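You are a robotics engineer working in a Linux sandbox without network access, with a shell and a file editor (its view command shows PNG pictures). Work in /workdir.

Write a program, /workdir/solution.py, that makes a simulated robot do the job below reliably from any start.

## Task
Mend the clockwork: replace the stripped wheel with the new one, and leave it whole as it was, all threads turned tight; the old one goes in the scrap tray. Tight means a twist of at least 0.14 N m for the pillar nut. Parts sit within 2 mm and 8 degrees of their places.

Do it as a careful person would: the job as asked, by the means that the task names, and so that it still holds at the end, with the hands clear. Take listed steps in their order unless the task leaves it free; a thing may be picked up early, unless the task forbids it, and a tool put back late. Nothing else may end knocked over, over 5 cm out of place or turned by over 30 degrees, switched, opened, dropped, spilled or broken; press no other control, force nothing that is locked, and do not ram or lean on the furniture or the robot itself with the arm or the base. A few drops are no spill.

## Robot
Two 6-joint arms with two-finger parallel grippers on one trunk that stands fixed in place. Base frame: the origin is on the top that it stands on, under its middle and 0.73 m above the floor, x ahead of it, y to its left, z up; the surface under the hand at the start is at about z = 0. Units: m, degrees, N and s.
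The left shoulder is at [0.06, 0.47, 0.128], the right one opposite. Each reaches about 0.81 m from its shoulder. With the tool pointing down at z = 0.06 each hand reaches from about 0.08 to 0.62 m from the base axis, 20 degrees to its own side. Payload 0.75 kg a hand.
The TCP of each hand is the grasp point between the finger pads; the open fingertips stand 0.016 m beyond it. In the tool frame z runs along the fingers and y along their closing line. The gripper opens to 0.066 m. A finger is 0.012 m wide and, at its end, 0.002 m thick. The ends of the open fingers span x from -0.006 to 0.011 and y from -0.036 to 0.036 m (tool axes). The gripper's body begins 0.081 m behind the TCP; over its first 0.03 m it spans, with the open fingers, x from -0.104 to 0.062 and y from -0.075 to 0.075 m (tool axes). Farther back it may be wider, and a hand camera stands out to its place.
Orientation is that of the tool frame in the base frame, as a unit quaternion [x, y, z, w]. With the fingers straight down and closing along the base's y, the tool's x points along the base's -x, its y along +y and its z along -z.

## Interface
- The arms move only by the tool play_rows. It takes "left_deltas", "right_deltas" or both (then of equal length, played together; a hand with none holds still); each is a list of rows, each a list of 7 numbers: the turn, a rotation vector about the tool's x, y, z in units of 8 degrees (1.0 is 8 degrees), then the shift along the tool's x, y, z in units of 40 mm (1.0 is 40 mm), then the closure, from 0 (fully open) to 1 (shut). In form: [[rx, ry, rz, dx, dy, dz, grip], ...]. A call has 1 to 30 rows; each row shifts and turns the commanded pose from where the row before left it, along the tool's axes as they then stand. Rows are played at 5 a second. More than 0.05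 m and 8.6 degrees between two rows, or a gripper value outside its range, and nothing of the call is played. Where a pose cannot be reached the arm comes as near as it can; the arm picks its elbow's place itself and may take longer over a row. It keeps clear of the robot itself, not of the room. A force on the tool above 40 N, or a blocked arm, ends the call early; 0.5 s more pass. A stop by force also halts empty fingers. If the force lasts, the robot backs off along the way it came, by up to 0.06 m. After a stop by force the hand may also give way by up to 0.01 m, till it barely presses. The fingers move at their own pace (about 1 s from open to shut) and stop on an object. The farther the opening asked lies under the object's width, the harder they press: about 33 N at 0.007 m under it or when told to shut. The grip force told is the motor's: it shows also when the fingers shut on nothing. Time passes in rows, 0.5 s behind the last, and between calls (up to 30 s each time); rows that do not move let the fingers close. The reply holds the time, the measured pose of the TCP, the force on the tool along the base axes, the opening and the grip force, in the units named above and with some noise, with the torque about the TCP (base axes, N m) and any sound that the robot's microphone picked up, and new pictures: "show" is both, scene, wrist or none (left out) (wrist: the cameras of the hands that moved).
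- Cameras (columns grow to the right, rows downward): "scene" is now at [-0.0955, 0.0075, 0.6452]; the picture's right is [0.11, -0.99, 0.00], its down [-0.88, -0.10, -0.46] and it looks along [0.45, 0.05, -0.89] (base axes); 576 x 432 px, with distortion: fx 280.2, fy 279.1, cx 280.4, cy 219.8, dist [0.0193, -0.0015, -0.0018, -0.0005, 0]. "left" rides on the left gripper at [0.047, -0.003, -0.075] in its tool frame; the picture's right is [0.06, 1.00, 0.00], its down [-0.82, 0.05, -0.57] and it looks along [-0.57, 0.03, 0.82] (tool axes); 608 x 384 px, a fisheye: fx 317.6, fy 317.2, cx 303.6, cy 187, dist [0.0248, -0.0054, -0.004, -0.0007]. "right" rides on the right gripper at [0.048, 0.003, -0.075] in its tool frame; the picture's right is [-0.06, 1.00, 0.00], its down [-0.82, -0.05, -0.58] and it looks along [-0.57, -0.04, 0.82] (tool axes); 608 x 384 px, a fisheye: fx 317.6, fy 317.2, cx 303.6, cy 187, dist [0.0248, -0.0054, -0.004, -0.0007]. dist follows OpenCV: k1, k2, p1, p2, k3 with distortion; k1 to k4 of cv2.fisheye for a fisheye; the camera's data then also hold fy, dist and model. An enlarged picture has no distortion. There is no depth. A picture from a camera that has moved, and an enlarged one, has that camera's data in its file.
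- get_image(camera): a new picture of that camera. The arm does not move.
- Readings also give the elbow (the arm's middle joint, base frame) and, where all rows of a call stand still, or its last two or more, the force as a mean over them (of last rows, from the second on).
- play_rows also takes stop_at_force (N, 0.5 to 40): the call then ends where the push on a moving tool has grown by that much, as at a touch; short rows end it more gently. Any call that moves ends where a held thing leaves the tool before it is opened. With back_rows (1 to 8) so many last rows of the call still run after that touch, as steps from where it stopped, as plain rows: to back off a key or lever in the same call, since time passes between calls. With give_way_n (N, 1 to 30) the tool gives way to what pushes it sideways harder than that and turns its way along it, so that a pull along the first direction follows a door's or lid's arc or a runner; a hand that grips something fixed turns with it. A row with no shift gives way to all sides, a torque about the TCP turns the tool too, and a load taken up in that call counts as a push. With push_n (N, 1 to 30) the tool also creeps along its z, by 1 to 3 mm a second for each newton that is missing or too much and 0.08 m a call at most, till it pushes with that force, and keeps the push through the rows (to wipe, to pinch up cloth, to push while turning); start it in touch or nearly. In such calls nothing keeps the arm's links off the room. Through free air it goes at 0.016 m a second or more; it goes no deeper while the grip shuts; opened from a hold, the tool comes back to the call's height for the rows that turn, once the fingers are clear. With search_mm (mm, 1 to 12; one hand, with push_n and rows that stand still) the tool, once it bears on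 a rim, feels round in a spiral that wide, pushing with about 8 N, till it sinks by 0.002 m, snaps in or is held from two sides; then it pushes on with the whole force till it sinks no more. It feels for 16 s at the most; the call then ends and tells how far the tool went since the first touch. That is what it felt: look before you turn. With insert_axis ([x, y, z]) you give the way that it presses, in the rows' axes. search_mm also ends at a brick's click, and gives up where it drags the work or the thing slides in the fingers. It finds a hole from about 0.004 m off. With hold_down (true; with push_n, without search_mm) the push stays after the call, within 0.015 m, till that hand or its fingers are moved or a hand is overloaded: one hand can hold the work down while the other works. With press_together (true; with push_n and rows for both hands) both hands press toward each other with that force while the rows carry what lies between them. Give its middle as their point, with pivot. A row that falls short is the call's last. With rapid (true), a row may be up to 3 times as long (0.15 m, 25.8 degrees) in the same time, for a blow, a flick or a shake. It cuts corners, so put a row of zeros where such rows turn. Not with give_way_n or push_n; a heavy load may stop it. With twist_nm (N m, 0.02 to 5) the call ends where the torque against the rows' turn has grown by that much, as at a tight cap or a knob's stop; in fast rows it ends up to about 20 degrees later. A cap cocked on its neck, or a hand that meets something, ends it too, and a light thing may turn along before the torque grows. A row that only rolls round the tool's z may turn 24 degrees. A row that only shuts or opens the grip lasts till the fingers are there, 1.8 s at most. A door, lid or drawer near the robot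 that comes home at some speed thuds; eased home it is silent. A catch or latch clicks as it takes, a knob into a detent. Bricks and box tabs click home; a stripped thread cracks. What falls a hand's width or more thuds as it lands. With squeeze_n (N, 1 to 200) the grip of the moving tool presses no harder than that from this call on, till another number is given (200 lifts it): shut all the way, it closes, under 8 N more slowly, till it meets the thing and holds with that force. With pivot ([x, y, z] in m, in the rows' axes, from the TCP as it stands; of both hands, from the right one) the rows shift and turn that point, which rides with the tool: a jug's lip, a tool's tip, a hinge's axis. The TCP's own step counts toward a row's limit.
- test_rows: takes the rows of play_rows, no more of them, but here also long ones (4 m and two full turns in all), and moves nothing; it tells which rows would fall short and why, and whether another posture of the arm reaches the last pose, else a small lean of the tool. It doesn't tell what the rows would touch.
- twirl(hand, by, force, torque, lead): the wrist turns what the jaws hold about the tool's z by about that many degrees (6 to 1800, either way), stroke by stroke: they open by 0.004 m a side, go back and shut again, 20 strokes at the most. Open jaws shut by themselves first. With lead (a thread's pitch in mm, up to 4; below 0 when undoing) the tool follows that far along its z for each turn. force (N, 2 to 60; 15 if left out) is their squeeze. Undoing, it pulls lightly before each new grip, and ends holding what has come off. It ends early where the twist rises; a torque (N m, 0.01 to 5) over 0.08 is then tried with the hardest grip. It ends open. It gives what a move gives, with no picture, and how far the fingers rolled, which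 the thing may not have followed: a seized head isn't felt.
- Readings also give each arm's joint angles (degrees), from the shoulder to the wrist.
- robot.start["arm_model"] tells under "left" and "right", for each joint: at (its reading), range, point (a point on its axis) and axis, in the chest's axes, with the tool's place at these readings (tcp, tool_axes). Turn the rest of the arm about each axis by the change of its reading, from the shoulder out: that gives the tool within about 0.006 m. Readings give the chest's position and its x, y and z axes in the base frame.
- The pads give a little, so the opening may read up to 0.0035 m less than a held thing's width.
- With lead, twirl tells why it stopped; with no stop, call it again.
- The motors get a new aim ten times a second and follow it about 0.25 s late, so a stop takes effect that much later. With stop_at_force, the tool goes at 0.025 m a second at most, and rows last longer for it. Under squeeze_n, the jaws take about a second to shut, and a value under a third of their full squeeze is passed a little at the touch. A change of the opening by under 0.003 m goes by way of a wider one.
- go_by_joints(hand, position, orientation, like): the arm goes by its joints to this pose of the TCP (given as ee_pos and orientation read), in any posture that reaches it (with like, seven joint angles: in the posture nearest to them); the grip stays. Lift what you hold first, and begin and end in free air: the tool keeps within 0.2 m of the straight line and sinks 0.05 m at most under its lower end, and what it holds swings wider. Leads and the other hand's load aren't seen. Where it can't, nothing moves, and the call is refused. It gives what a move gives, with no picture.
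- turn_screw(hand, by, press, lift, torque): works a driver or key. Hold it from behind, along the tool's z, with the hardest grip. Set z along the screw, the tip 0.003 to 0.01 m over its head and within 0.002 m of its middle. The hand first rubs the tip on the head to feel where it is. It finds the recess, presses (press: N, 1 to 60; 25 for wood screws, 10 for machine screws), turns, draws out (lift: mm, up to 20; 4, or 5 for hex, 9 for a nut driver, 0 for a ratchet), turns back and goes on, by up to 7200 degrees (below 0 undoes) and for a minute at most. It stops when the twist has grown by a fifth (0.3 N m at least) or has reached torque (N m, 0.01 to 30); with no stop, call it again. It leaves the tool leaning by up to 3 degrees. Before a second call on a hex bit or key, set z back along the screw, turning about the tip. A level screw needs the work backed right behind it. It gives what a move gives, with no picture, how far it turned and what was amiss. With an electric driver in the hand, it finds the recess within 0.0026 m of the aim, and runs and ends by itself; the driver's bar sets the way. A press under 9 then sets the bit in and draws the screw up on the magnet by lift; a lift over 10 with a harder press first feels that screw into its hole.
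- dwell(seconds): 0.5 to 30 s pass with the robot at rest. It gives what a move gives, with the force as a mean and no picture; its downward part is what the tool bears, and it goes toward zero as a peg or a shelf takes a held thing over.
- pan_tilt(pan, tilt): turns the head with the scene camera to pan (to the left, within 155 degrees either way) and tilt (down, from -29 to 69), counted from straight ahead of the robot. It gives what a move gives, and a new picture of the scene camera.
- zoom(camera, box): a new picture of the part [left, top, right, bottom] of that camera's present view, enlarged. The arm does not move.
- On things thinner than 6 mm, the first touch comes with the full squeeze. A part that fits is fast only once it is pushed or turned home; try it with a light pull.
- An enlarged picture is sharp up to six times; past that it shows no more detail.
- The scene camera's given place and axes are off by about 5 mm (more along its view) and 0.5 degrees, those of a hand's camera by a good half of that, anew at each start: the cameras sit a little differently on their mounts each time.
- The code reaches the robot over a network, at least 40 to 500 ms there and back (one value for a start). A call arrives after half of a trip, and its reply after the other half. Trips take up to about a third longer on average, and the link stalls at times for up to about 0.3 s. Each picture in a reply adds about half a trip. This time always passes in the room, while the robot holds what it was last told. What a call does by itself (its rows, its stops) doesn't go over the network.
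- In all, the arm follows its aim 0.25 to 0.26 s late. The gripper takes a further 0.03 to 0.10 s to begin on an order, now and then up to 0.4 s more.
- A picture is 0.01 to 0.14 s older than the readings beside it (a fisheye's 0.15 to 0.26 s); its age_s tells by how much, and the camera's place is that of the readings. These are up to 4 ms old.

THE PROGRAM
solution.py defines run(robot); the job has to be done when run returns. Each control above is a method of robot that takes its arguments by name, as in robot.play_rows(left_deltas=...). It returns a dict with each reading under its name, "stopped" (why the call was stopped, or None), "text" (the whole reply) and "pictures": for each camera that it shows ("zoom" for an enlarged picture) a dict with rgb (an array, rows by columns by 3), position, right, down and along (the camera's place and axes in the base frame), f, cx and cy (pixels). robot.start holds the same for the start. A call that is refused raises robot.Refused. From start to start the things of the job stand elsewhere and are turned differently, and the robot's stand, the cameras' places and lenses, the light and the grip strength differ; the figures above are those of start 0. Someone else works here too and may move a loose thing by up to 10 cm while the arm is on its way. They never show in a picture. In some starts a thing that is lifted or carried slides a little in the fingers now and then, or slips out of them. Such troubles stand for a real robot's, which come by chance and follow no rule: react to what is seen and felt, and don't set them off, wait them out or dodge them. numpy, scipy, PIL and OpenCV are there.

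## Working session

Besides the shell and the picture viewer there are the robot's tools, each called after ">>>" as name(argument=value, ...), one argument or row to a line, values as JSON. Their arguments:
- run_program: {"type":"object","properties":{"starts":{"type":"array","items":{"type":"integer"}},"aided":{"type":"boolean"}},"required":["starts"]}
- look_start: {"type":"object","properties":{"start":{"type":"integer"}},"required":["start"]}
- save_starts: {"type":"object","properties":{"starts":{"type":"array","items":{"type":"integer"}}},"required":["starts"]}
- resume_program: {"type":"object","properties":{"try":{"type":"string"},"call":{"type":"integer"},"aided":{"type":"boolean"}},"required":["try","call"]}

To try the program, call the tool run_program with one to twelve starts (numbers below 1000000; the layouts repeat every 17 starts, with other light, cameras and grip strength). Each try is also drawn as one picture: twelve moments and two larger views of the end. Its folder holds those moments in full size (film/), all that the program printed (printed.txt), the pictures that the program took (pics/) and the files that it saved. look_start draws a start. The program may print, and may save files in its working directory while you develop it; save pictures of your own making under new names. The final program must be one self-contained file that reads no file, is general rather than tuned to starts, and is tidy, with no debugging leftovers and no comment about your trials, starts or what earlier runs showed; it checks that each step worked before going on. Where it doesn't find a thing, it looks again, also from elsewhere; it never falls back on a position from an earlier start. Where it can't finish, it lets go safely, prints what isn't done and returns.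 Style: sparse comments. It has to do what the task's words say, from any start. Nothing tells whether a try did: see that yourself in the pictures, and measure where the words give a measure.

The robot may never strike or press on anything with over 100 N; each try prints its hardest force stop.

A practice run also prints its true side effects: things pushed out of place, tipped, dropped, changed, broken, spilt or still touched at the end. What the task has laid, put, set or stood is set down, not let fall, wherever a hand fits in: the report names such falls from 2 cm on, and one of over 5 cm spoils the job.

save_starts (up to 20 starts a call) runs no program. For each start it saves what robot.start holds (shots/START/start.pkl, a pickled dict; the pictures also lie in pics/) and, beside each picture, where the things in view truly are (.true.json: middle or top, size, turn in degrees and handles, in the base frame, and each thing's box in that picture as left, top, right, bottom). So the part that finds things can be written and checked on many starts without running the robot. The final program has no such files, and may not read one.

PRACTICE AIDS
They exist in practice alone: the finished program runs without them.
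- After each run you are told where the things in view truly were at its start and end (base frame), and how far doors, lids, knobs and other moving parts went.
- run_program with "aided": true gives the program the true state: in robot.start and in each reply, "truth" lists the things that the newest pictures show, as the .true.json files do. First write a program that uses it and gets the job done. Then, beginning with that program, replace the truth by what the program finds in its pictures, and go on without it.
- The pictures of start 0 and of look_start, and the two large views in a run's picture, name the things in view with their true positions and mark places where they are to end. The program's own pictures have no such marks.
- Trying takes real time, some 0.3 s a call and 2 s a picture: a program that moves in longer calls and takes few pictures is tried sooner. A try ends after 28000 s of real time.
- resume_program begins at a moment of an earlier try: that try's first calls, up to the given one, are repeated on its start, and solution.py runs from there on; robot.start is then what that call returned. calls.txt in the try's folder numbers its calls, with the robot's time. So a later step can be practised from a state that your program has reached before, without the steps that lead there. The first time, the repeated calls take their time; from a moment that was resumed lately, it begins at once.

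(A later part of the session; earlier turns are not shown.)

```bash
cd /workdir; cat src/c_arm.py src/d_bench.py
```

```text
# ---------------------------------------------------------------- arms

class Trouble(Exception):
    """A step did not work out."""


class NoWay(Trouble):
    """A hand, or what it holds, cannot get to its goal."""


class Missing(Trouble):
    def __init__(self, thing):
        super().__init__(f"the {thing.name} is not where it should be")
        self.thing = thing


FULL_GAP = 66.0
PINCH = np.array([3.6, 0.0, 16.0])  # midway between the ends of the fingers, in the tool's axes
FRICTION = np.array([0.25, 0.55, 0.3, 0.1, 0.1, 0.3])  # how far each joint trails its aim
MOST_SAG = np.array([1.2, 3, 3, 1.3, 1.6, 1.3])
FINGER = np.array([[(-1.3, 0, 16), (9, 0, 16), (9, 1.5, 16), (-1.3, 1, 16)],
                   [(-12.5, 0, -50), (19, 13, -25), (19, 35, -40), (0, 40, -50)]])  # its end and its root
WRIST, ARM_LENGTH = -200 * Z, 596.0
HAND_VIEW = [180, 0, 430, 250]
WIDE_VIEW = [120, 0, 490, 370]


def hand_down(x, y, z, yaw=90.0, lean=0.0):
    """Fingers down, the camera looking toward yaw; lean tips the wrist back toward the camera."""
    return shift(x, y, z) @ turn(Z, yaw) @ turn(Y, 180 - lean)


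def pinch_at(point, yaw=90.0, lean=0.0):
    return hand_down(*point, yaw, lean) @ shift(*-PINCH)


class FingerOutline:
    solid = False

    def __init__(self, gap):
        rows = []
        for side in (1, -1):
            for a, b, outward, count in [((9.0, 0, 15.85), (-1.3, 0, 16), Z, 20),
                                         ((-1.3, 0, 16), (-12.5, 0, -50), -X, 45),
                                         ((9.0, 0.3, 16), (17.4, 10.2, -19), X + Y, 20)]:
                a, b = ((np.array(p) + Y * gap / 2) * (1, side, 1) for p in (a, b))
                points = a + np.linspace(0.1, 0.9, count)[:, None] * (b - a)
                rows.append(edge_rows(points, unit(b - a), outward * (1, side, 1), DARK))
        self.rows = np.concatenate(rows)

    def edges(self, eye):
        return self.rows


class Arm:
    """One arm. Its read pose is corrected from pictures, and its aim allows for joint friction."""

    JOINTS = (0, 1, 3, 4, 5, 6)

    def __init__(self, robot, side):
        self.robot, self.side = robot, side
        self.links = robot.start["arm_model"][side]
        self.chest = np.array(robot.start["chest position"]) * 1000
        self.shoulder = self.chest + np.array(self.links["point"][1]) * 1000
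        self.usual_yaw = 90 if side == "right" else -90
        self.posture = list(robot.start[side + "_joint angles"])
        self.note(robot.start)
        self.aim = self.read
        self.grip = 0.0
        self.mount = np.eye(4)
        self.sag = np.zeros(6)
        # Offsets of the six joints, then x, y and yaw of the table as the scene camera sees it.
        self.errors = np.zeros(9)
        self.doubt = np.diag([1.5, 0.7, 0.7, 2.5, 2.5, 2.5, 6, 6, 0.6]) ** 2
        self.rest_error = np.zeros(6)
        self.fixed = False
        self.part = None
        self.bumps = []  # where the wrist was when a move was blocked

    def note(self, reply):
        self.read = shift(*np.array(reply[self.side + "_ee_pos"]) * 1000)
        self.read[:3, :3] = Rotation.from_quat(reply[self.side + "_orientation"]).as_matrix()
        self.gap = reply[self.side + "_finger_gap"] * 1000
        self.angles = np.array(reply[self.side + "_joint angles"])[list(self.JOINTS)]
        self.push, self.twist = reply[self.side + "_ft_force"][2], reply[self.side + "_wrist_torque"][2]
        self.jacobian = self.jacobian_at(self.angles)
        return reply

    def jacobian_at(self, angles):
        T, axes, points = np.eye(4), [], []
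        for joint, angle in zip(self.JOINTS, angles):
            axis, point = unit(np.array(self.links["axis"][joint])), np.array(self.links["point"][joint]) * 1000
            axes.append(T[:3, :3] @ axis)
            points.append(carry(T, point))
            T = T @ shift(*point) @ turn(axis, angle - self.links["at"][joint]) @ shift(*-point)
        tcp = carry(T, np.array(self.links["tcp"]) * 1000)
        return np.c_[np.radians(np.cross(axes, tcp - points)), axes].T

    # Where the hand truly is

    def error_effects(self):
        yaw = np.r_[np.radians(np.cross(Z, self.read[:3, 3])), Z]
        return np.c_[self.jacobian, np.eye(6)[:, :2], yaw]

    @property
    def pose(self):
        return moved(self.read, self.error_effects() @ self.errors + self.rest_error)

    def correct(self, pose):
        """Take in a hand pose that was measured from a picture."""
        A, seen = self.error_effects(), step_between(self.read, pose)
        doubt = self.doubt + np.diag([0.03] * 6 + [0] * 3) ** 2
        gain = doubt @ A.T @ inv(A @ doubt @ A.T + np.diag(np.repeat([1.0, 0.3], 3)) ** 2)
        self.errors = self.errors + gain @ (seen - A @ self.errors)
        self.doubt = doubt - gain @ A @ doubt
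        self.rest_error = seen - A @ self.errors
        self.fixed = True

    def look(self, view=HAND_VIEW):
        trace_note(self)
        picture = Picture(self.robot.zoom(camera=self.side, box=view)["pictures"]["zoom"])
        for side in (1, -1):
            picture.cover(carry(inv(self.mount), (FINGER.reshape(-1, 3) + Y * self.gap / 2) * (1, side, 1)))
        picture.camera = self.pose @ self.mount
        return picture

    def find_mount(self):
        """Find where the camera sits on the hand from the outline of the open fingers."""
        picture = Picture(self.robot.zoom(camera=self.side, box=WIDE_VIEW)["pictures"]["zoom"])
        given = inv(picture.read) @ self.read
        fingers = [FingerOutline(self.gap)]
        fit = picture.find(fingers, [shift(z=z) @ given for z in range(-9, 10, 3)], (5, 0.4), 36, keep=5)
        fit = picture.fit(fingers, fit.pose, (5, 0.4), 4, expected=given)
        self.mount = inv(fit.pose)
        return fit.score > 0.55

    # Moving

    def rows_to(self, aims, far, wide):
        rows, last = [], self.aim
        for aim in aims:
            step = step_between(last, aim)
            count = max(1, int(np.ceil(max(norm(step[:3]) / far, norm(step[3:]) / wide))))
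            for _ in range(count):
                R = last[:3, :3]
                row = np.r_[R.T @ step[3:] / count / 8, R.T @ step[:3] / count / 40, self.grip]
                rows.append(row.round(7).tolist())
                last = moved(last, step / count)
        return rows

    def play(self, aims, **options):
        rows = self.rows_to(aims, *((100, 25.5) if options.get("rapid") else (38, 7.8)))
        for first in range(0, len(rows), 30):
            reply = self.note(self.robot.play_rows(**{self.side + "_deltas": rows[first:first + 30]}, **options))
            if reply["stopped"] or "out of reach" in reply["text"]:
                self.aim = self.read
                if not reply["stopped"]:
                    raise NoWay(f"the {self.side} arm is at the end of its reach")
                if not self.is_empty:
                    self.bumps.append(carry(self.pose, WRIST))
                raise Trouble(reply["stopped"])
        self.aim = aims[-1]

    def open_to(self, gap, squeeze=200):
        self.grip = float(np.clip(1 - gap / FULL_GAP, 0, 1))
        self.play([self.aim], squeeze_n=squeeze)

    @property
    def is_empty(self):
        return self.gap < 1.2

    @property
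    def behind(self):
        """How far each joint is behind its aim, apart from its sag."""
        return np.linalg.solve(self.jacobian, step_between(self.read, self.aim)) - self.sag

    def learn_sag(self, way, rate):
        expected = np.where(way != 0, way * FRICTION, np.clip(self.behind, -FRICTION, FRICTION))
        self.sag = np.clip(self.sag + rate * np.clip(self.behind - expected, -0.8, 0.8), -MOST_SAG, MOST_SAG)

    def nudge(self, turns, pace=4.0, free=True):
        """A short move. Each joint's aim first takes up its friction, so that all start together."""
        way = np.sign(turns) * (np.abs(turns) > 0.02)
        start, step = moved(self.read, self.jacobian @ (self.sag + way * FRICTION)), self.jacobian @ turns
        count = int(np.ceil(max(norm(step[:3]), 3 * norm(step[3:]), 0.1) / pace))
        self.play([moved(start, step * min(k / count, 1)) for k in range(1, count + 2)])
        if free:
            self.learn_sag(way, 0.3)
        return way

    def relax(self):
        self.nudge(np.zeros(6), free=False)

    def plan(self, goal, point, height, tilt):
        """Joint turns toward a goal, exact sideways at a point of the tool. The big joints move
        in jerks, so they are left alone while height and tilt are within their allowances."""
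        lever = np.eye(6)
        lever[:3, 3:] = np.radians(np.cross(np.eye(3), self.pose[:3, :3] @ point)).T
        weigh = lever / np.array([0.1, 0.1, height, tilt, tilt, 0.3])[:, None]
        J, error = weigh @ self.jacobian, weigh @ step_between(self.pose, goal)
        plans = []
        for big in ([], [0], [1], [2], [0, 1], [0, 2], [1, 2], [0, 1, 2]):
            turns = np.zeros(6)
            turns[big + [3, 4, 5]] = np.linalg.lstsq(J[:, big + [3, 4, 5]], error, rcond=None)[0]
            plans.append((norm(J @ turns - error) ** 2 + len(big), turns))
        return min(plans, key=lambda p: p[0])[1]

    def miss(self, goal, point=PINCH):
        return np.r_[carry(goal, point) - carry(self.pose, point), step_between(self.pose, goal)[3:]]

    def settle(self, goal, points=(PINCH,), side=0.8, height=0.8, tilt=0.8, tries=10):
        """Nudge until the given points of the tool are on their marks, coming down in stages."""
        middle, sag, least_drop = np.mean(points, 0), self.sag, np.inf
        for attempt in range(tries + 1):
            miss = self.miss(goal, middle)
            aside, drop = max(norm(self.miss(goal, point)[:2]) for point in points), -miss[2]
            trace("   settle", miss, aside, self.sag, self.push)
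            if (np.abs([aside, drop, norm(miss[3:5]), miss[5]]) < (side, 1.3 * height, 1.7 * tilt, 1.2)).all():
                return
            least_drop = min(least_drop, drop)
            spare = max(0, least_drop) if aside > 3.5 else max(0, 0.3 * (drop - 4), drop - 16)
            if attempt < tries:
                self.nudge(self.plan(shift(z=spare) @ goal, middle, height, tilt))
            if self.push > 11:
                break
        if self.push > 11 or aside > side + 3 or abs(drop) > height + 5:
            self.sag = sag
            raise Trouble(f"something is in the way of the {self.side} hand")

    def aim_for(self, goal):
        return moved(goal, step_between(self.pose, self.read) + self.jacobian @ self.sag)

    def drawn_in(self, goal):
        """The goal, moved toward the shoulder if it lies beyond the arm's length."""
        out = carry(self.aim_for(goal), WRIST) - self.shoulder
        beyond = norm(out[:2]) - np.sqrt(max(ARM_LENGTH ** 2 - out[2] ** 2, 0))
        return shift(*-unit(out[:2]) * np.clip(beyond, 0, 30)) @ goal

    def bearing(self, T):
        return heading(T[:3, 3] - self.shoulder)

    def stretch(self, T):
        return norm(T[:2, 3] - self.shoulder[:2])

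    def yaw_of(self, T):
        """A hand pose's yaw, counted the way round that the wrist can go."""
        return self.bearing(T) + wrap(heading(T[:3, 1]) - 90 - self.bearing(T))

    def path(self, start, goals, pace=30.0):
        """Poses along straight lines through the goals, easing in and out of each."""
        poses = []
        for last, goal in zip([start, *goals], goals):
            spin = np.r_[0, 0, 0, Z * (self.yaw_of(goal) - self.yaw_of(last))]
            step = step_between(moved(last, spin), goal)
            count = int(np.ceil(1.57 * max(norm(step[:3]) / pace, norm(step[3:] + spin[3:]) * 2 / pace))) + 1
            shares = (1 - np.cos(np.linspace(0, np.pi, count + 1)[1:])) / 2
            poses += [moved(moved(last, spin * s), step * s) for s in shares]
        return poses

    def can_reach(self, *goals):
        aims = self.path(self.aim, [self.aim_for(goal) for goal in goals], 150)
        reply = self.robot.test_rows(**{self.side + "_deltas": self.rows_to(aims, 1000, 180)[:30]})
        return "fall short" not in reply["text"]

    def glide(self, *goals):
        """A long move through free air."""
        aims = [self.aim, *map(self.aim_for, goals)]
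        self.play(self.path(aims[0], aims[1:]) + aims[-1:], rapid=True)
        last = [step for step in map(step_between, aims, aims[1:]) if norm(step) > 5][-1:]
        turns = np.linalg.solve(self.jacobian, sum(last, np.zeros(6)))
        trace("   glide", self.pose[:3, 3], self.yaw_of(self.pose), self.behind + self.sag, np.sign(turns))
        self.learn_sag(np.sign(turns) * (np.abs(turns) > 1.5), 0.6)

    def go_by_joints(self, goal):
        try:
            reply = self.note(self.robot.go_by_joints(
                hand=self.side, position=(goal[:3, 3] / 1000).tolist(), like=self.posture,
                orientation=Rotation.from_matrix(goal[:3, :3]).as_quat().tolist()))
        except self.robot.Refused:
            return
        self.aim = self.read if reply["stopped"] else goal

    def turns_for(self, shift_by):
        return np.linalg.solve(self.jacobian, np.r_[shift_by, 0, 0, 0])

    def rise(self, height):
        goal = self.read[2, 3] + height
        self.nudge(self.turns_for(height * Z), pace=3.0, free=False)
        if self.read[2, 3] < goal - max(2, height / 4):
            self.nudge(self.turns_for((goal + 1 - self.read[2, 3]) * Z), pace=3.0, free=False)

    def lower(self, goal, point=PINCH, beyond=3.0):
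        """Step down toward the goal until something bears the hand. Tells the height left over."""
        step, drag = 2.5, None
        for _ in range(24):
            before = self.miss(goal, point)
            if before[2] > beyond:
                break
            way = self.nudge(self.turns_for(np.r_[0.6 * before[:2], -step]), pace=1.3, free=False)
            gained = self.miss(goal, point)[2] - before[2]
            drag = min(self.push, 6.0) if drag is None else drag
            trace("   lower", self.miss(goal, point), step, gained, self.push)
            if gained < 0.6 and (self.push > drag + 4 or step > 5):
                break
            if gained > 0.6 and self.push < drag + 1.5:
                self.learn_sag(way, 0.2)
            step = step + 1 if gained < 0.6 else 2.5
        return -self.miss(goal, point)[2]


# ---------------------------------------------------------------- the bench

CELL = 2.0
GRID = np.dstack(np.meshgrid(np.arange(-130, 500, CELL), np.arange(-480, 480, CELL), indexing="ij"))
POLE, POLE_RADIUS = np.array([-22.0, 0.0]), 20.0  # carries the robot's head
POLE_FOOT = np.hypot(np.maximum(GRID[..., 0], 0), GRID[..., 1]) < 54
LEAFLET_SLOPE, LEAFLET_TOP = 0.33, 265.0
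HAND_OUTLINE = np.array([(x, y * side, z) for side in (1, -1) for z in (-81, -130) for x, y in
                         [(-104, 0), (-104, 22), (-80, 22), (-55, 22), (-20, 50), (-20, 75), (0, 75),
                          (20, 75), (20, 50), (62, 14)]]
                        + [*lifted(ring(45, 8), -235), (62, 0, -66), (0, 36, 16), (0, -36, 16)])


def disc(radius):
    return cv2.getStructuringElement(cv2.MORPH_ELLIPSE, (2 * round(radius / CELL) + 1,) * 2)


def opened(mask, radius):
    return cv2.morphologyEx(mask.astype(np.uint8), cv2.MORPH_OPEN, disc(radius)) > 0


def patches(mask):
    count, labels = cv2.connectedComponents(mask.astype(np.uint8))
    return [labels == k for k in range(1, count)]


def distance_from(mask):
    return cv2.distanceTransform((~mask).astype(np.uint8), cv2.DIST_L2, 5) * CELL


def cell_of(points):
    index = np.round((np.asarray(points)[..., :2] - GRID[0, 0]) / CELL).astype(int)
    return tuple(np.clip(index, 0, np.array(GRID.shape[:2]) - 1).T)


class Bench:
    """The table as the head camera sees it, charted on a grid."""

    pose = np.eye(4)

    def __init__(self, robot):
        self.robot = robot
        self.trim = np.eye(4)
        self.whole = self.bare = self.warm = self.red = self.top = self.wall = None
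        self.room = self.to_leaflet = self.at_first = self.changed = None

    def turn_head(self, pan, tilt):
        self.whole = Picture(self.robot.pan_tilt(pan=pan, tilt=tilt)["pictures"]["scene"])

    def view(self, at, half_x, half_y):
        corners = carry(inv(self.whole.read), lifted(box(half_x, half_y, at), 20))
        pixels = np.clip(self.whole.project(corners), 0, self.whole.size).round().astype(int)
        reply = self.robot.zoom(camera="scene", box=[*pixels.min(0).tolist(), *pixels.max(0).tolist()])
        picture = Picture(reply["pictures"]["zoom"])
        picture.camera = picture.read @ self.trim
        return picture

    def chart(self):
        picture = self.view((160, -20), 290, 470)
        rgb = picture.colours(picture.project(carry(inv(picture.camera), np.dstack([GRID, 0 * GRID[..., 0]]))))
        self.at_first = rgb if self.at_first is None else self.at_first
        self.changed = opened(np.linalg.norm(np.log((rgb + 14) / (self.at_first + 14)), axis=2) > 0.15, 4)
        warm = tones(rgb)[1]
        self.warm = warm - np.percentile(warm[50:-70, 90:-90], 20)
        self.red = np.log((rgb[..., 0] + 14) * (rgb[..., 2] + 14) / (rgb[..., 1] + 14) ** 2) > 0.2
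        self.bare = (self.warm < 0.11) & ~POLE_FOOT
        table = max(patches(opened(self.bare, 4)), key=np.sum)
        near, self.wall = np.percentile(GRID[table][:, 0], (0.3, 99.7))
        self.top = (GRID[..., 0] > near + 2) & (GRID[..., 0] < self.wall - 6)
        self.room = distance_from(~(self.bare & self.top))
        behind = GRID[..., 0] > self.wall - 12
        large = cv2.morphologyEx((~self.bare & self.top).astype(np.uint8), cv2.MORPH_OPEN, np.ones((61, 61)))
        tall = [patch for patch in patches(large) if (patch & behind).any()]
        self.to_leaflet = distance_from(np.any(tall + [np.zeros_like(behind)], 0))

    def level(self, picture, pose):
        """Trim the camera's pose so that a thing seen in this pose stands flat on the table."""
        self.trim = inv(picture.read) @ upright(pose) @ inv(pose) @ picture.camera
        self.at_first = None
        self.chart()

    def oblongs(self, size, red=False):
        """Poses of the warm or red patches, those nearest to this size first."""
        found = []
        for patch in patches(opened((self.warm > 0.33) & (self.red == red) & self.top & (self.to_leaflet > 0), 3)):
            middle, sides, angle = cv2.minAreaRect(GRID[patch].astype(np.float32))
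            pose = shift(*middle) @ turn(Z, wrap(angle + 90 * (sides[0] > sides[1]), 180))
            found.append((norm(np.sort(sides) - size), pose))
        return [pose for misfit, pose in sorted(found, key=lambda f: f[0]) if misfit < 70]

    def small_things(self):
        """Where something smaller than a hand lies."""
        covered = cv2.morphologyEx((~self.bare).astype(np.uint8), cv2.MORPH_CLOSE, disc(4)) > 0
        return opened(covered & ~opened(covered, 26) & self.top & (self.to_leaflet > 10), 4)

    def seen_at(self, point, z):
        """The point at this height on the head camera's line of sight through another."""
        ray = point - self.whole.read[:3, 3]
        return point + ray * (z - point[2]) / ray[2]

    def view_of(self, patch):
        """A picture of a patch of the chart, with all else blanked out."""
        low, high = GRID[patch].min(0), GRID[patch].max(0)
        picture = self.view(self.seen_at(np.r_[(low + high) / 2, 0], 20)[:2], *np.maximum((high - low) / 2, (50, 70)))
        rays = picture.rays(np.dstack(np.indices(picture.covered.shape)[::-1])) @ picture.camera[:3, :3].T
        on_table = picture.camera[:3, 3] - rays * picture.camera[2, 3] / rays[:, 2:]
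        picture.covered[:] = ~patch[cell_of(on_table)].reshape(picture.covered.shape)
        return picture

    def free_spots(self, radius, taken):
        room = self.room
        for at, size in taken:
            room = np.minimum(room, np.linalg.norm(GRID - at[:2], axis=2) - size)
        return GRID[::5, ::5][room[::5, ::5] > radius]

    def is_bare(self, picture, at, radius):
        """Whether a hand camera shows nothing but table round this spot."""
        points = carry(inv(picture.camera), lifted(GRID[np.linalg.norm(GRID - at, axis=2) < radius], 0))
        if not picture.shows(points).any():
            return False
        warm = tones(picture.colours(picture.project(points[picture.shows(points)])[None]))[1]
        trace("bare", np.percentile(warm, (5, 30, 50, 80, 90, 95, 99)), warm.size)
        return np.mean(warm > np.percentile(warm, 30) + 0.5) < 0.05

    def is_filled(self, tray):
        """Whether something lies on the red floor of the tray."""
        floor = inside(carry(tray, lifted(box(26, 36), 0))[:, :2], GRID.reshape(-1, 2))
        trace("filled", np.mean(~self.red.ravel()[floor]), np.mean((self.changed | ~self.red).ravel()[floor]))
        return np.mean((self.changed | ~self.red).ravel()[floor]) > 0.012

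    def relief(self, things, part):
        """How high the things stand over each cell. Unknown things away from the part count as low."""
        unknown = ~self.bare & (np.linalg.norm(GRID - part.at[:2], axis=2) > part.radius + 6)
        relief = unknown * np.float32(8)
        tops = [carry(thing.pose, shape.corners()[1]) for thing in things for shape in thing.shapes if shape.solid]
        for top in sorted(tops, key=lambda top: top[:, 2].max()):
            cv2.fillPoly(relief, [np.int32(cell_of(top)[::-1]).T.copy()], top[:, 2].max())
        return relief

    def clearance(self, hand):
        """How far a hand in this pose stays from the wall, the leaflet, the pole and what lies low."""
        points = carry(hand, HAND_OUTLINE)
        leaflet = self.to_leaflet[cell_of(points - np.outer(points[:, 2], X * LEAFLET_SLOPE))]
        leaflet = np.maximum(leaflet, points[:, 2] - LEAFLET_TOP)
        pole = np.linalg.norm(points[:, :2] - POLE, axis=1) - POLE_RADIUS
        low = np.clip(self.room[cell_of(points)], points[:, 2] - STUD_TOP, points[:, 2] - 10)[:-2]
        return float(min(self.wall - points[:, 0].max(), leaflet.min(), pole.min(), low.min()))
```

```bash
cd /workdir; cat src/e_parts.py; sed -n 1,400p src/f_job.py
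```

```text
# ---------------------------------------------------------------- things and parts

class Thing:
    """Something that lies on the bench, on another thing, or in a hand. Its place may be unknown."""

    astray = seated = False

    def __init__(self, name, shapes, on, local=None):
        self.name, self.shapes, self.on, self.local = name, shapes, on, local
        self.lost = local is None
        self.corners = np.concatenate([points for shape in shapes for points in shape.corners()])

    @property
    def pose(self):
        return self.on.pose @ self.local

    def put(self, on, pose):
        self.on, self.local, self.lost = on, inv(on.pose) @ pose, False

    def is_under(self, point):
        return not self.lost and (np.abs(carry(inv(self.pose), point)) < self.corners.max(0))[:2].all()


class Part(Thing):
    """A part of the clockwork. It is pinched at hold, and its guides enter its seat from entry above."""

    facing, grip_yaws, leans, twists, guides, steepest = 90, [0], [0], [0], [(0, 0, 0)], 20

    def __init__(self, name, shapes, frame, home):
        super().__init__(name, shapes, frame, home)
        self.home, self.seated, self.failed_grips = home, True, []
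        self.middle = (self.corners.min(0) + self.corners.max(0)) / 2
        self.radius = np.linalg.norm(self.corners - self.middle, axis=1).max()

    @property
    def at(self):
        return carry(self.pose, self.middle)

    @property
    def lean(self):
        """The lean of the hand that holds the part upright."""
        return float(np.degrees(np.arctan2(-self.local[0, 2], -self.local[2, 2])))

    @property
    def is_held_square(self):
        return abs(self.lean) < 19

    def hold_near(self, point):
        return self.hold

    def grounded(self, T, along=Z):
        return shift(*-along / along[2] * carry(T, self.corners)[:, 2].min()) @ T

    def above_ground(self, T, eye):
        """One view tells depth poorly: a pose under the table is drawn up along the line of sight."""
        return max(T, self.grounded(T, eye - carry(T, self.middle)), key=lambda pose: pose[2, 3])

    def at_rest(self, T):
        """The nearest pose in which the part could lie on a level face."""
        tip = min((tilt - tilt_of(T) for tilt in self.resting_tilts), key=abs)
        return moved(T @ shift(*self.middle), np.r_[0, 0, 0, tip * unit(np.cross(Z, T[:3, 2]))]) @ shift(*-self.middle)

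    def grips(self):
        """Hand poses for taking the part, each with a measure of how awkward the hold is."""
        pose, tilt = self.pose, tilt_of(self.pose)
        if tilt < self.steepest:
            return [(abs(lean - 1) / 6 + min(abs(wrap(yaw, self.period)), self.period / 8) / 6,
                     pose @ pinch_at(self.hold, self.facing + yaw, lean))
                    for yaw in self.grip_yaws for lean in self.leans]
        options, ground = [], carry(pose, self.corners)[:, 2].min()
        skews = range(-165, 181, 15) if tilt > 160 else (0, 15, -15, 30, -30)
        for side, lean, skew in product((1, -1), range(-36, 49, 6), skews):
            slant, hand = abs(tilt + side * lean), hand_down(0, 0, 0, heading(side * pose[:3, 2]) + skew, lean)
            hand = shift(*self.slanted_hold(slant, hand[:3, 2])) @ hand @ shift(*-PINCH)
            too_low = max(0, ground + 0.7 - carry(hand, FINGER[0])[:, 2].min())
            cost = slant / 6 + 4 * (slant > 49) + max(0, slant - 138) + 20 * abs(hand[:3, 1] @ pose[:3, 2])
            options.append((cost, shift(z=too_low) @ hand))
        return options

    def slanted_hold(self, slant, along):
        """Where fingers end that point along this way, at this slant to the part's axis."""
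        return self.at + 4 * along


class Nut(Part):
    OVER = shift(z=NUT_HEIGHT) @ turn(X, 180)
    hold, width, leans = 3.0 * Z, 18.5, [0, 24, -24]
    period, entry, grip_yaws, resting_tilts = 12, STUD_TOP - THREAD_TOP, range(0, 360, 12), (0, 90, 180)

    def __init__(self, name, frame, at):
        super().__init__(name, NUT, frame, shift(*at, BRIDGE_TOP))

    @property
    def opening(self):
        return 26.0 if self.astray else 32.0

    def put(self, on, pose):
        """Both faces look alike, so the nut is taken to have turned the least, or tipped the way it moved."""
        up, tipped = self.pose[:3, 2], carry(pose, self.middle) - self.at
        up = up - 0.5 * Z * np.sign(tipped[:2] @ up[:2]) * (abs(up[2]) < 0.5 < abs(pose[2, 2]))
        super().put(on, pose if pose[:3, 2] @ up > 0 else pose @ self.OVER)


class Bridge(Part):
    hold, width, opening = np.array([4.5, -21, -1.0]), 24.0, 40.0
    period, entry, guides = 360, STUD_TOP - BRIDGE_LOW, lifted(PILLARS, 0)
    grip_yaws, leans, steepest, resting_tilts = [0, 180], [0, 15, -15, 30, -30], 181, (0, 180)
    short_arm = np.array([-20.5, -1.7, -1.0])  # a second hold, for where the first leaves the hand no room

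    def __init__(self, frame):
        super().__init__("bridge", BRIDGE, frame, shift(z=BRIDGE_LOW))

    @property
    def is_held_square(self):
        return super().is_held_square and self.local[0, 1] < -0.7

    def hold_near(self, point):
        return min(self.hold, self.short_arm, key=lambda hold: norm(hold - point))

    def grips(self):
        return super().grips() + [(8 + abs(lean) / 6, self.pose @ pinch_at(self.short_arm, yaw, lean))
                                  for yaw in (0, 180) for lean in self.leans]


class Arbor(Part):
    width, opening, entry = 3.4, 20.0, BUSH_TOP - PLATE_TOP
    grip_yaws, leans, twists = range(0, 360, 6), [0, 12, -12, 25, -25], [0, -8, 8, -16, 16]

    def __init__(self, name, shapes, frame, bush, hold, period, resting_tilts):
        super().__init__(name, shapes, frame, shift(*BUSHES[bush], PLATE_TOP))
        self.hold, self.period, self.resting_tilts = hold * Z, period, resting_tilts
        self.facing = 132 if period == 360 else 90

    def slanted_hold(self, slant, along):
        if slant < 44:
            return carry(self.pose, self.hold + (1 + slant / 12) * Z)
        return carry(self.pose, self.hold + 6 * Z if slant < 94 else 4 * Z) + 3 * along


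# ---------------------------------------------------------------- the job

TRAVEL_HEIGHT = 88.0
PARKED = {"left": hand_down(130, 290, 320, -70), "right": hand_down(130, -290, 320, 70)}
POSSIBLE, LIKELY, SURE = 0.33, 0.45, 0.62  # how well a part's edges must match
SNUG, TIGHT_ENOUGH, TIGHT = 0.15, 0.18, 0.26  # N m


def cramp(clearance):
    return (np.maximum(0, 22 - np.array(clearance)) / 5) ** 2


class Job:
    def __init__(self, robot):
        self.robot = robot
        self.bench = Bench(robot)
        self.arms = self.right, self.left = Arm(robot, "right"), Arm(robot, "left")
        self.frame = frame = Thing("frame", FRAME, self.bench)
        self.block, self.tray = Thing("block", BLOCK, self.bench), Thing("scrap tray", TRAY, self.bench)
        self.fixtures = [self.frame, self.block, self.tray]
        self.nuts = [Nut("near nut", frame, PILLARS[0]), Nut("far nut", frame, PILLARS[1])]
        self.bridge = Bridge(frame)
        self.old = Arbor("stripped wheel", THIRD_WHEEL, frame, 0, 24, 90, (0, 37, 125))
        self.new = Arbor("new wheel", THIRD_WHEEL, frame, 0, 24, 90, (0, 37, 125))
        self.fourth = Arbor("fourth wheel", FOURTH_WHEEL, frame, 1, 24, 120, (0, 48, 123))
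        self.escape = Arbor("escape wheel", ESCAPE_WHEEL, frame, 2, 26, 72, (0, 60, 120))
        self.anchor = Arbor("anchor", ANCHOR, frame, 3, 27, 360, (0, 80, 90))
        self.new.on, self.new.lost, self.new.seated = self.bench, True, False
        self.stack = [self.new, self.fourth, self.escape, self.anchor, self.bridge, *self.nuts]
        self.parts = [self.old, *self.stack]
        self.anchor_checked = self.bridge_tried = False

    def shapes_of(self, thing):
        return thing.shapes + [shape for part in self.parts if part.on is thing
                               for shape in placed(part.shapes, part.local)]

    def others(self, part):
        return [thing for thing in self.fixtures + self.parts if thing is not part and not thing.lost]

    def fixture_under(self, point):
        return next((thing for thing in self.fixtures if thing.is_under(point)), None)

    def hunt(self, part, picture, near, reach):
        known = [shape for thing in self.others(part) for shape in placed(thing.shapes, thing.pose)]
        for other in self.parts:
            if other is not part and other.on is self.bench and not other.lost and not other.astray:
                picture.cover_shapes(other.shapes, inv(picture.camera) @ other.pose)
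        fit = self.pick(part, picture, near, reach, known)
        trace("hunt", part.name, np.array(near), fit.score, carry(fit.pose, part.middle), tilt_of(fit.pose), heading(fit.pose[:3, 2]))
        return fit

    def pick(self, part, picture, near, reach, known):
        return max(picture.hunt(part, near, reach, known), key=lambda f: f.score)

    # Finding things with the head camera

    def find_oblong(self, thing):
        size = 2 * thing.shapes[0].outline[2] + 4
        places = [rough for rough in self.bench.oblongs(size, red=thing is self.tray)
                  if not any(other is not thing and other.is_under(rough[:3, 3]) for other in self.fixtures)]
        best, view = Fit(None), None
        for rough in places[:3] if thing.lost else [thing.pose, *places[:3]]:
            picture = self.bench.view(rough[:2, 3], 100, 135)
            poses = spun(rough, [half + a for half in (0, 180) for a in range(-9, 10, 3)])
            poses = [pose for pose in poses if thing.lost or pose[:3, 0] @ thing.pose[:3, 0] > 0]
            fit = picture.locate(self.shapes_of(thing), poses, (8, 8, 8, 0.5, 0.5, 3), 24, 5)
            trace("oblong", thing.name, fit.score, fit.pose[:3, 3], heading(fit.pose[:3, 0]), tilt_of(fit.pose))
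            if fit.score > best.score:
                best, view = fit, picture
            if best.score > 0.55:
                break
        if best.score < 0.36:
            return False
        if thing is self.frame and thing.lost:
            self.bench.level(view, best.pose)
        thing.put(self.bench, upright(best.pose))
        return True

    def find_part(self, part, least):
        bench = self.bench
        last = bench.seen_at(self.frame.pose[:3, 3] if part.local is None else part.at, 0)[:2]
        likely = (bench.changed & bench.top | bench.small_things() & (part is self.new)) & ~POLE_FOOT
        if part.local is not None:
            likely |= np.linalg.norm(GRID - last, axis=2) < part.radius
        best = Fit(np.eye(4))

        def worth(fit):
            at = carry(fit.pose, part.middle)
            return fit.score - 0.06 * sum(norm((hand[:3, 3] - at)[:2]) < 35 for hand in part.failed_grips)

        for patch in sorted(patches(distance_from(likely) < 7), key=lambda p: norm(GRID[p].mean(0) - last))[:12]:
            middle = np.r_[GRID[patch].mean(0), 0]
            height = 40 if self.frame.is_under(bench.seen_at(middle, 40)) else 12
            reach = np.linalg.norm(GRID[patch] - middle[:2], axis=1).max()
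            fit = self.hunt(part, bench.view_of(patch), bench.seen_at(middle, height), reach)
            best = max(best, fit, key=worth)
            if worth(best) > SURE:
                break
        if best.score < least:
            return False
        at = carry(best.pose, part.middle)
        if part.on in self.fixtures and norm(bench.seen_at(at, 0)[:2] - last) < 14:
            return True
        on_table, sight_line = not self.fixture_under(at), bench.seen_at(at, 100) - at
        part.put(bench, part.grounded(best.pose, sight_line) if on_table else best.pose)
        part.astray = best.score < LIKELY or tilt_of(part.pose) > 20 or not on_table
        if not part.astray:
            level = upright(part.pose @ shift(*part.middle), part.at[2]) @ shift(*-part.middle)
            part.put(bench, part.grounded(level, sight_line))
        return True

    def survey(self, things):
        """With the arms out of the way, chart the table and look for these things."""
        for arm in self.arms:
            self.park(arm)
        for pan, tilt, least in ((0, 66, LIKELY), (-30, 62, LIKELY), (30, 62, LIKELY), (0, 69, POSSIBLE)):
            self.bench.turn_head(pan, tilt)
            self.bench.chart()
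            things = [thing for thing in things
                      if not (self.find_oblong(thing) if thing in self.fixtures
                              else not self.frame.lost and self.find_part(thing, least))]
            if not things:
                return

    # Moving about

    def unfold(self):
        for arm in self.arms:
            x, y, z = arm.read[:3, 3]
            up = max(0, 330 - z) if arm.stretch(arm.read) < 420 else 0
            arm.glide(shift(-5, 0, up) @ arm.read, shift(min(-30, 235 - x), 0, up) @ arm.read)
        for arm in 2 * sorted(self.arms, key=lambda arm: -arm.stretch(arm.read)):
            if not self.is_parked(arm):
                arm.go_by_joints(PARKED[arm.side])
        for arm in self.arms:
            self.park(arm)
            for beside in (50, -50, 0):
                if arm.find_mount():
                    break
                arm.glide(PARKED[arm.side] @ shift(beside))
            else:
                raise Trouble(f"the {arm.side} camera does not show its fingers")

    def raised(self, arm, hand):
        lowest = carry(hand, PINCH)[2]
        if arm.part:
            lowest = min(lowest, carry(hand @ arm.part.local, arm.part.corners)[:, 2].min())
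        return shift(z=max(0, TRAVEL_HEIGHT - lowest)) @ hand

    def route(self, arm, goal):
        """Up, across by the way that leaves enough room, and down."""
        start, end = self.raised(arm, arm.pose), self.raised(arm, goal)
        enough = min(self.bench.clearance(start), self.bench.clearance(end), 20) - 3
        side = np.sign(arm.shoulder[1])
        vias = [shift(x - T[0, 3], y * side - T[1, 3]) @ T
                for x in (140, 190, 240) for y in (0, 100, 170, 240) for T in (start, end)]
        vias.sort(key=lambda T: norm((T - start)[:3, 3]) + norm((T - end)[:3, 3]))
        ways = [[end]] + [[via, end] for via in vias]
        way = max(ways, key=lambda way: min(enough, *map(self.bench.clearance, arm.path(start, way))))
        return [*map(arm.drawn_in, [start, *way]), goal]

    def travel(self, arm, goal):
        arm.glide(*self.route(arm, arm.drawn_in(goal)))

    def is_parked(self, arm):
        return norm((arm.pose - PARKED[arm.side])[:3, 3]) < 60

    def park(self, arm):
        try:
            if not self.is_parked(arm):
                self.travel(arm, PARKED[arm.side])
        except NoWay:
            arm.go_by_joints(PARKED[arm.side])
            if not self.is_parked(arm):
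                raise

    def easiest(self, arm, hands, costs=0.0):
        """The number of the hand pose in reach that costs least and has most room."""
        room = np.array([self.bench.clearance(hand) for hand in hands])
        bumps = [sum(norm((carry(hand, WRIST) - bump)[:2]) < 70 for bump in arm.bumps) for hand in hands]
        order = np.argsort(costs + cramp(room) + 10 * np.array(bumps), kind="stable")
        for k in order[room[order] > 0][:100]:
            if arm.can_reach(*self.route(arm, hands[k])):
                trace("easiest", k, hands[k][:3, 3], arm.yaw_of(hands[k]), 180 - tilt_of(hands[k]), self.bench.clearance(hands[k]))
                return k
        raise NoWay(f"the {arm.side} hand cannot get there")

    # Looking with a hand camera

    def look(self, arm, view=HAND_VIEW):
        """A picture with the held part measured and then blanked out."""
        picture = arm.look(view)
        if arm.part:
            self.see_held(arm, picture)
            picture.cover_shapes(arm.part.shapes, inv(arm.mount) @ arm.part.local)
        return picture

    def see_held(self, arm, picture):
        part = arm.part
        if arm.is_empty:
            raise Trouble(f"the {part.name} has left the fingers")
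        back = inv(arm.mount)
        fit = picture.fit(part.shapes, back @ part.local, (0.8, 0.3, 0.4, 0.3, 0.7, 3), 8, axes=back[:3, :3])
        fit.pose = arm.mount @ fit.pose
        slid = [pose for tip in range(-12, 13, 4) for down in (0, 3, 6) for pose in
                spun(shift(*PINCH + down * Z) @ turn(Y, tip) @ shift(*-PINCH) @ part.local, part.twists)]
        other = picture.locate(part.shapes, slid, (2, 0.5, 1.5, 0.5, 2.5, 4), 4, 6, camera=arm.mount)
        trace("held", part.name, fit.score, step_between(part.local, fit.pose), other.score, step_between(part.local, other.pose), arm.gap)
        fit = other if other.score > 1.15 * fit.score + 0.02 else fit
        if fit.score > 0.25:
            part.local = fit.pose

    def fix(self, arm):
        """Correct the hand's pose from a picture of the frame."""
        picture = self.look(arm, HAND_VIEW if arm.fixed else WIDE_VIEW)
        shapes, T = self.shapes_of(self.frame), inv(picture.camera) @ self.frame.pose
        fit = picture.find(shapes, [T], (3, 0.5), 20, 2)
        if fit.score < 0.45 or not arm.fixed:
            poses = [T @ shift(z=z) @ turn(Z, a) for z in (-8, 0, 8) for a in range(-8, 9, 2)]
            rough = picture.find(shapes, poses, (10, 4), 90, 5, 3)
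            fit = max(fit, picture.fit(shapes, rough.pose, (10, 4), 6), key=lambda f: f.score)
        pose = self.frame.pose @ inv(arm.mount @ fit.pose)
        trace("fix", fit.score, step_between(arm.pose, pose))
        if fit.score < 0.33:
            raise Missing(self.frame)
        arm.correct(pose)
        picture.camera = arm.pose @ arm.mount
        return picture

    def see(self, thing, picture, poses, spread, reach):
        fit = picture.locate(thing.shapes, poses, spread, reach, 5)
        trace("see", thing.name, fit.score, step_between(thing.pose, fit.pose), fit.pose[:3, 3], tilt_of(fit.pose), heading(fit.pose[:3, 0]))
        if fit.score < (0.25 if thing.astray else 0.33):
            raise Missing(thing)
        thing.put(thing.on, fit.pose)

    def see_standing(self, part, picture):
        """Measure how an arbor leans and is turned in its hole."""
        leans = [np.eye(4)] + [turn((x, y, 0), 7) for x, y in ring(1, 6)]
        poses = [pose for lean in leans for pose in
                 spun(upright(part.pose, part.pose[2, 3]) @ lean, np.arange(0, part.period, 8) - part.period / 2)]
        self.see(part, picture, poses, (0.6, 0.6, 0.6, 5, 5, 6), 1.5)

    def see_bridge(self, picture):
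        """Measure how the bridge lies on its pillars."""
        home = self.frame.pose @ self.bridge.home
        middle = shift(*np.mean(PILLARS, 0))
        leans = [np.eye(4)] + [turn((x, y, 0), a) for x, y in ring(1, 8) for a in (4, 8)]
        poses = [home @ shift(z=z) @ middle @ lean @ inv(middle) for z in (0, 2.5, 5) for lean in leans]
        self.see(self.bridge, picture, poses, (0.3, 0.3, 1.5, 2, 2, 0.6), 1)

    def sight(self, arm, thing, first=False):
        """Bring the hand and the thing that it works at into one picture."""
        if thing is self.frame:
            return self.fix(arm)
        picture = self.look(arm, WIDE_VIEW if first else HAND_VIEW)
        covered = picture.covered.copy()
        for part in self.parts:
            if part.on is thing:
                picture.cover_shapes(part.shapes, inv(picture.camera) @ part.pose)
        if thing.astray:
            self.see(thing, picture, spun(thing.pose, range(-10, 11, 5)), (3, 3, 1.5, 2, 2, 2), 20 if first else 3)
        elif first:
            self.see(thing, picture, spun(thing.pose, (0, -3, 3)), (4, 4, 2, 0.6, 0.6, 2), 16)
        else:
            self.see(thing, picture, [thing.pose], (1.5, 1.5, 0.8, 0.3, 0.3, 0.6), 3)
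        picture.covered = covered
        return picture

    def meet_frame(self, arm):
        lean = 0 if arm is self.right else 12
        self.travel(arm, self.frame.pose @ turn(Z, arm.usual_yaw) @ hand_down(-45, 0, 135, 0, lean))
        self.fix(arm)

    def inspect(self, arm, part):
        """Look from above at how a stray part lies."""
        hands = [pinch_at(np.r_[part.at[:2], TRAVEL_HEIGHT + 4], arm.usual_yaw + yaw)
                 for yaw in np.roll([0, 70, -70, 130, -130], -len(part.failed_grips))]
        part.failed_grips.append(hands[0])  # until it has been seen there
        hand = hands[self.easiest(arm, hands)]
        arm.open_to(FULL_GAP)
        self.travel(arm, hand)
        fit = self.hunt(part, self.look(arm), part.at, 25)
        if fit.score < POSSIBLE:
            raise Missing(part)
        part.failed_grips.pop()
        part.put(self.bench, fit.pose)

    # Taking and placing

    def close_on(self, arm, part, squeeze=200):
        arm.open_to(0, squeeze)
        trace("closed", part.name, arm.gap)
        if not 0.55 * part.width < arm.gap < part.width + 2.5:
            arm.open_to(max(part.opening, arm.gap + 6))
            raise Missing(part)

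    def grasp(self, arm, part):
        self.close_on(arm, part)
        local = inv(arm.pose) @ part.pose
        square = swing(local[:3, 2], local[:3, 2] * (1, 0, 1)) @ local
        hold = part.hold_near(carry(inv(local), PINCH))
        square[:3, 3] += carry(local, hold) * (1, 0, 1) - carry(square, hold)
        arm.part, part.on, part.local = part, arm, square
        part.seated, part.astray, part.failed_grips = False, False, []

    def release(self, arm, on, pose):
        part = arm.part
        arm.relax()
        arm.open_to(part.opening)
        arm.part = None
        part.put(on, pose)

    def crowding(self, part, hand, relief):
        """How much the fingers would run into what lies round a part."""
        finger = np.concatenate([FINGER[0] + share * (FINGER[1] - FINGER[0]) for share in np.linspace(0, 0.9, 14)])
        points = carry(hand, np.concatenate([(finger + Y * gap / 2) * (1, side, 1) for side in (1, -1)
                                             for gap in np.linspace(part.width, part.opening + 2, 4)]))
        return np.sqrt(np.clip(relief[cell_of(points)] - points[:, 2], 0, 4).sum())

    def grip_for(self, arm, part):
        """The hand pose for taking a part: square to it and toward the arm's usual yaw, if there is room."""
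        grips = [(cost, hand) for cost, hand in part.grips() if tilt_of(hand) > 128]
        hands = [hand for _, hand in grips]
        costs = np.array([cost + (180 - tilt_of(hand)) / 10 + abs(wrap(arm.yaw_of(hand) - arm.usual_yaw)) / 60
                          for cost, hand in grips])
        if part.astray or part.failed_grips:
            relief = self.bench.relief(self.others(part), part)
            costs += [1.5 * self.crowding(part, hand, relief) for hand in hands]
            costs += [sum(5 * (norm(step_between(hand, failed)) < 22) for failed in part.failed_grips)
                      for hand in hands]
        return hands[self.easiest(arm, hands, costs)]

    def reach_for(self, arm, part):
        """Bring the open fingers round a part."""
        if part.lost:
            raise Missing(part)
        self.park(self.left if arm is self.right else self.right)
        if not arm.fixed:
            self.meet_frame(arm)
        if part.astray:
            self.inspect(arm, part)
        landmark = part if part.on is self.bench else part.on
        back = 48 if isinstance(part, Arbor) else 36

        def followed(hand):
            return min((other for _, other in part.grips()), key=lambda other: norm(step_between(hand, other)))

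        hand = self.grip_for(arm, part)
        part.failed_grips += [hand] * (landmark is part)
        arm.open_to(part.opening if part.astray else max(part.opening, 34))
        self.travel(arm, hand @ shift(z=-back))
        self.sight(arm, landmark, first=True)
        arm.settle(followed(hand) @ shift(z=22 - back), side=2, height=2)
        picture = self.sight(arm, landmark)
        hand = followed(hand)
        if isinstance(part, Arbor) and landmark is not part:
            self.see_standing(part, picture)
            hand = shift(*carry(part.pose, part.hold) - carry(hand, PINCH)) @ hand
        arm.open_to(part.opening)
        if part.astray or part is self.bridge and part.on is self.bench:
            arm.settle(shift(z=6) @ hand, side=1.0, height=1.5, tilt=0.5)
            arm.lower(hand, beyond=3 if part is self.bridge else -1)
            arm.relax()
        else:
            arm.settle(hand, side=0.9)

    def lift_out(self, arm, part):
        """Grasp a part and raise it a little, seeing to it that the thing under it stays behind."""
        under = part.on
        if under is self.bench:
            return self.grasp(arm, part)
        self.sight(arm, under)
        self.grasp(arm, part)
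        if isinstance(part, Arbor) and tilt_of(part.pose) > 3.5:
            trace("straighten", tilt_of(part.pose))
            straight = upright(part.pose, part.pose[2, 3] + 1) @ inv(part.local)
            arm.nudge(arm.plan(straight, part.local[:3, 3], 0.5, 0.5), free=False)
        place, resting = under.local, inv(under.pose) @ arm.pose
        arm.rise(7)
        try:
            self.sight(arm, under)
            trace("free by", (inv(under.pose) @ arm.pose)[2, 3] - resting[2, 3])
            if (inv(under.pose) @ arm.pose)[2, 3] > resting[2, 3] + 2:
                return
        except Missing:
            pass
        under.local = place
        arm.lower(under.pose @ resting, beyond=6)
        self.release(arm, under, under.pose @ resting @ part.local)
        raise Trouble(f"the {part.name} does not come free")

    def take(self, part):
        """Pick a part up, with the other hand if the usual one cannot get to it."""
        arm, other = self.arms[::-1] if part is self.old else self.arms
        try:
            self.reach_for(arm, part)
        except NoWay:
```

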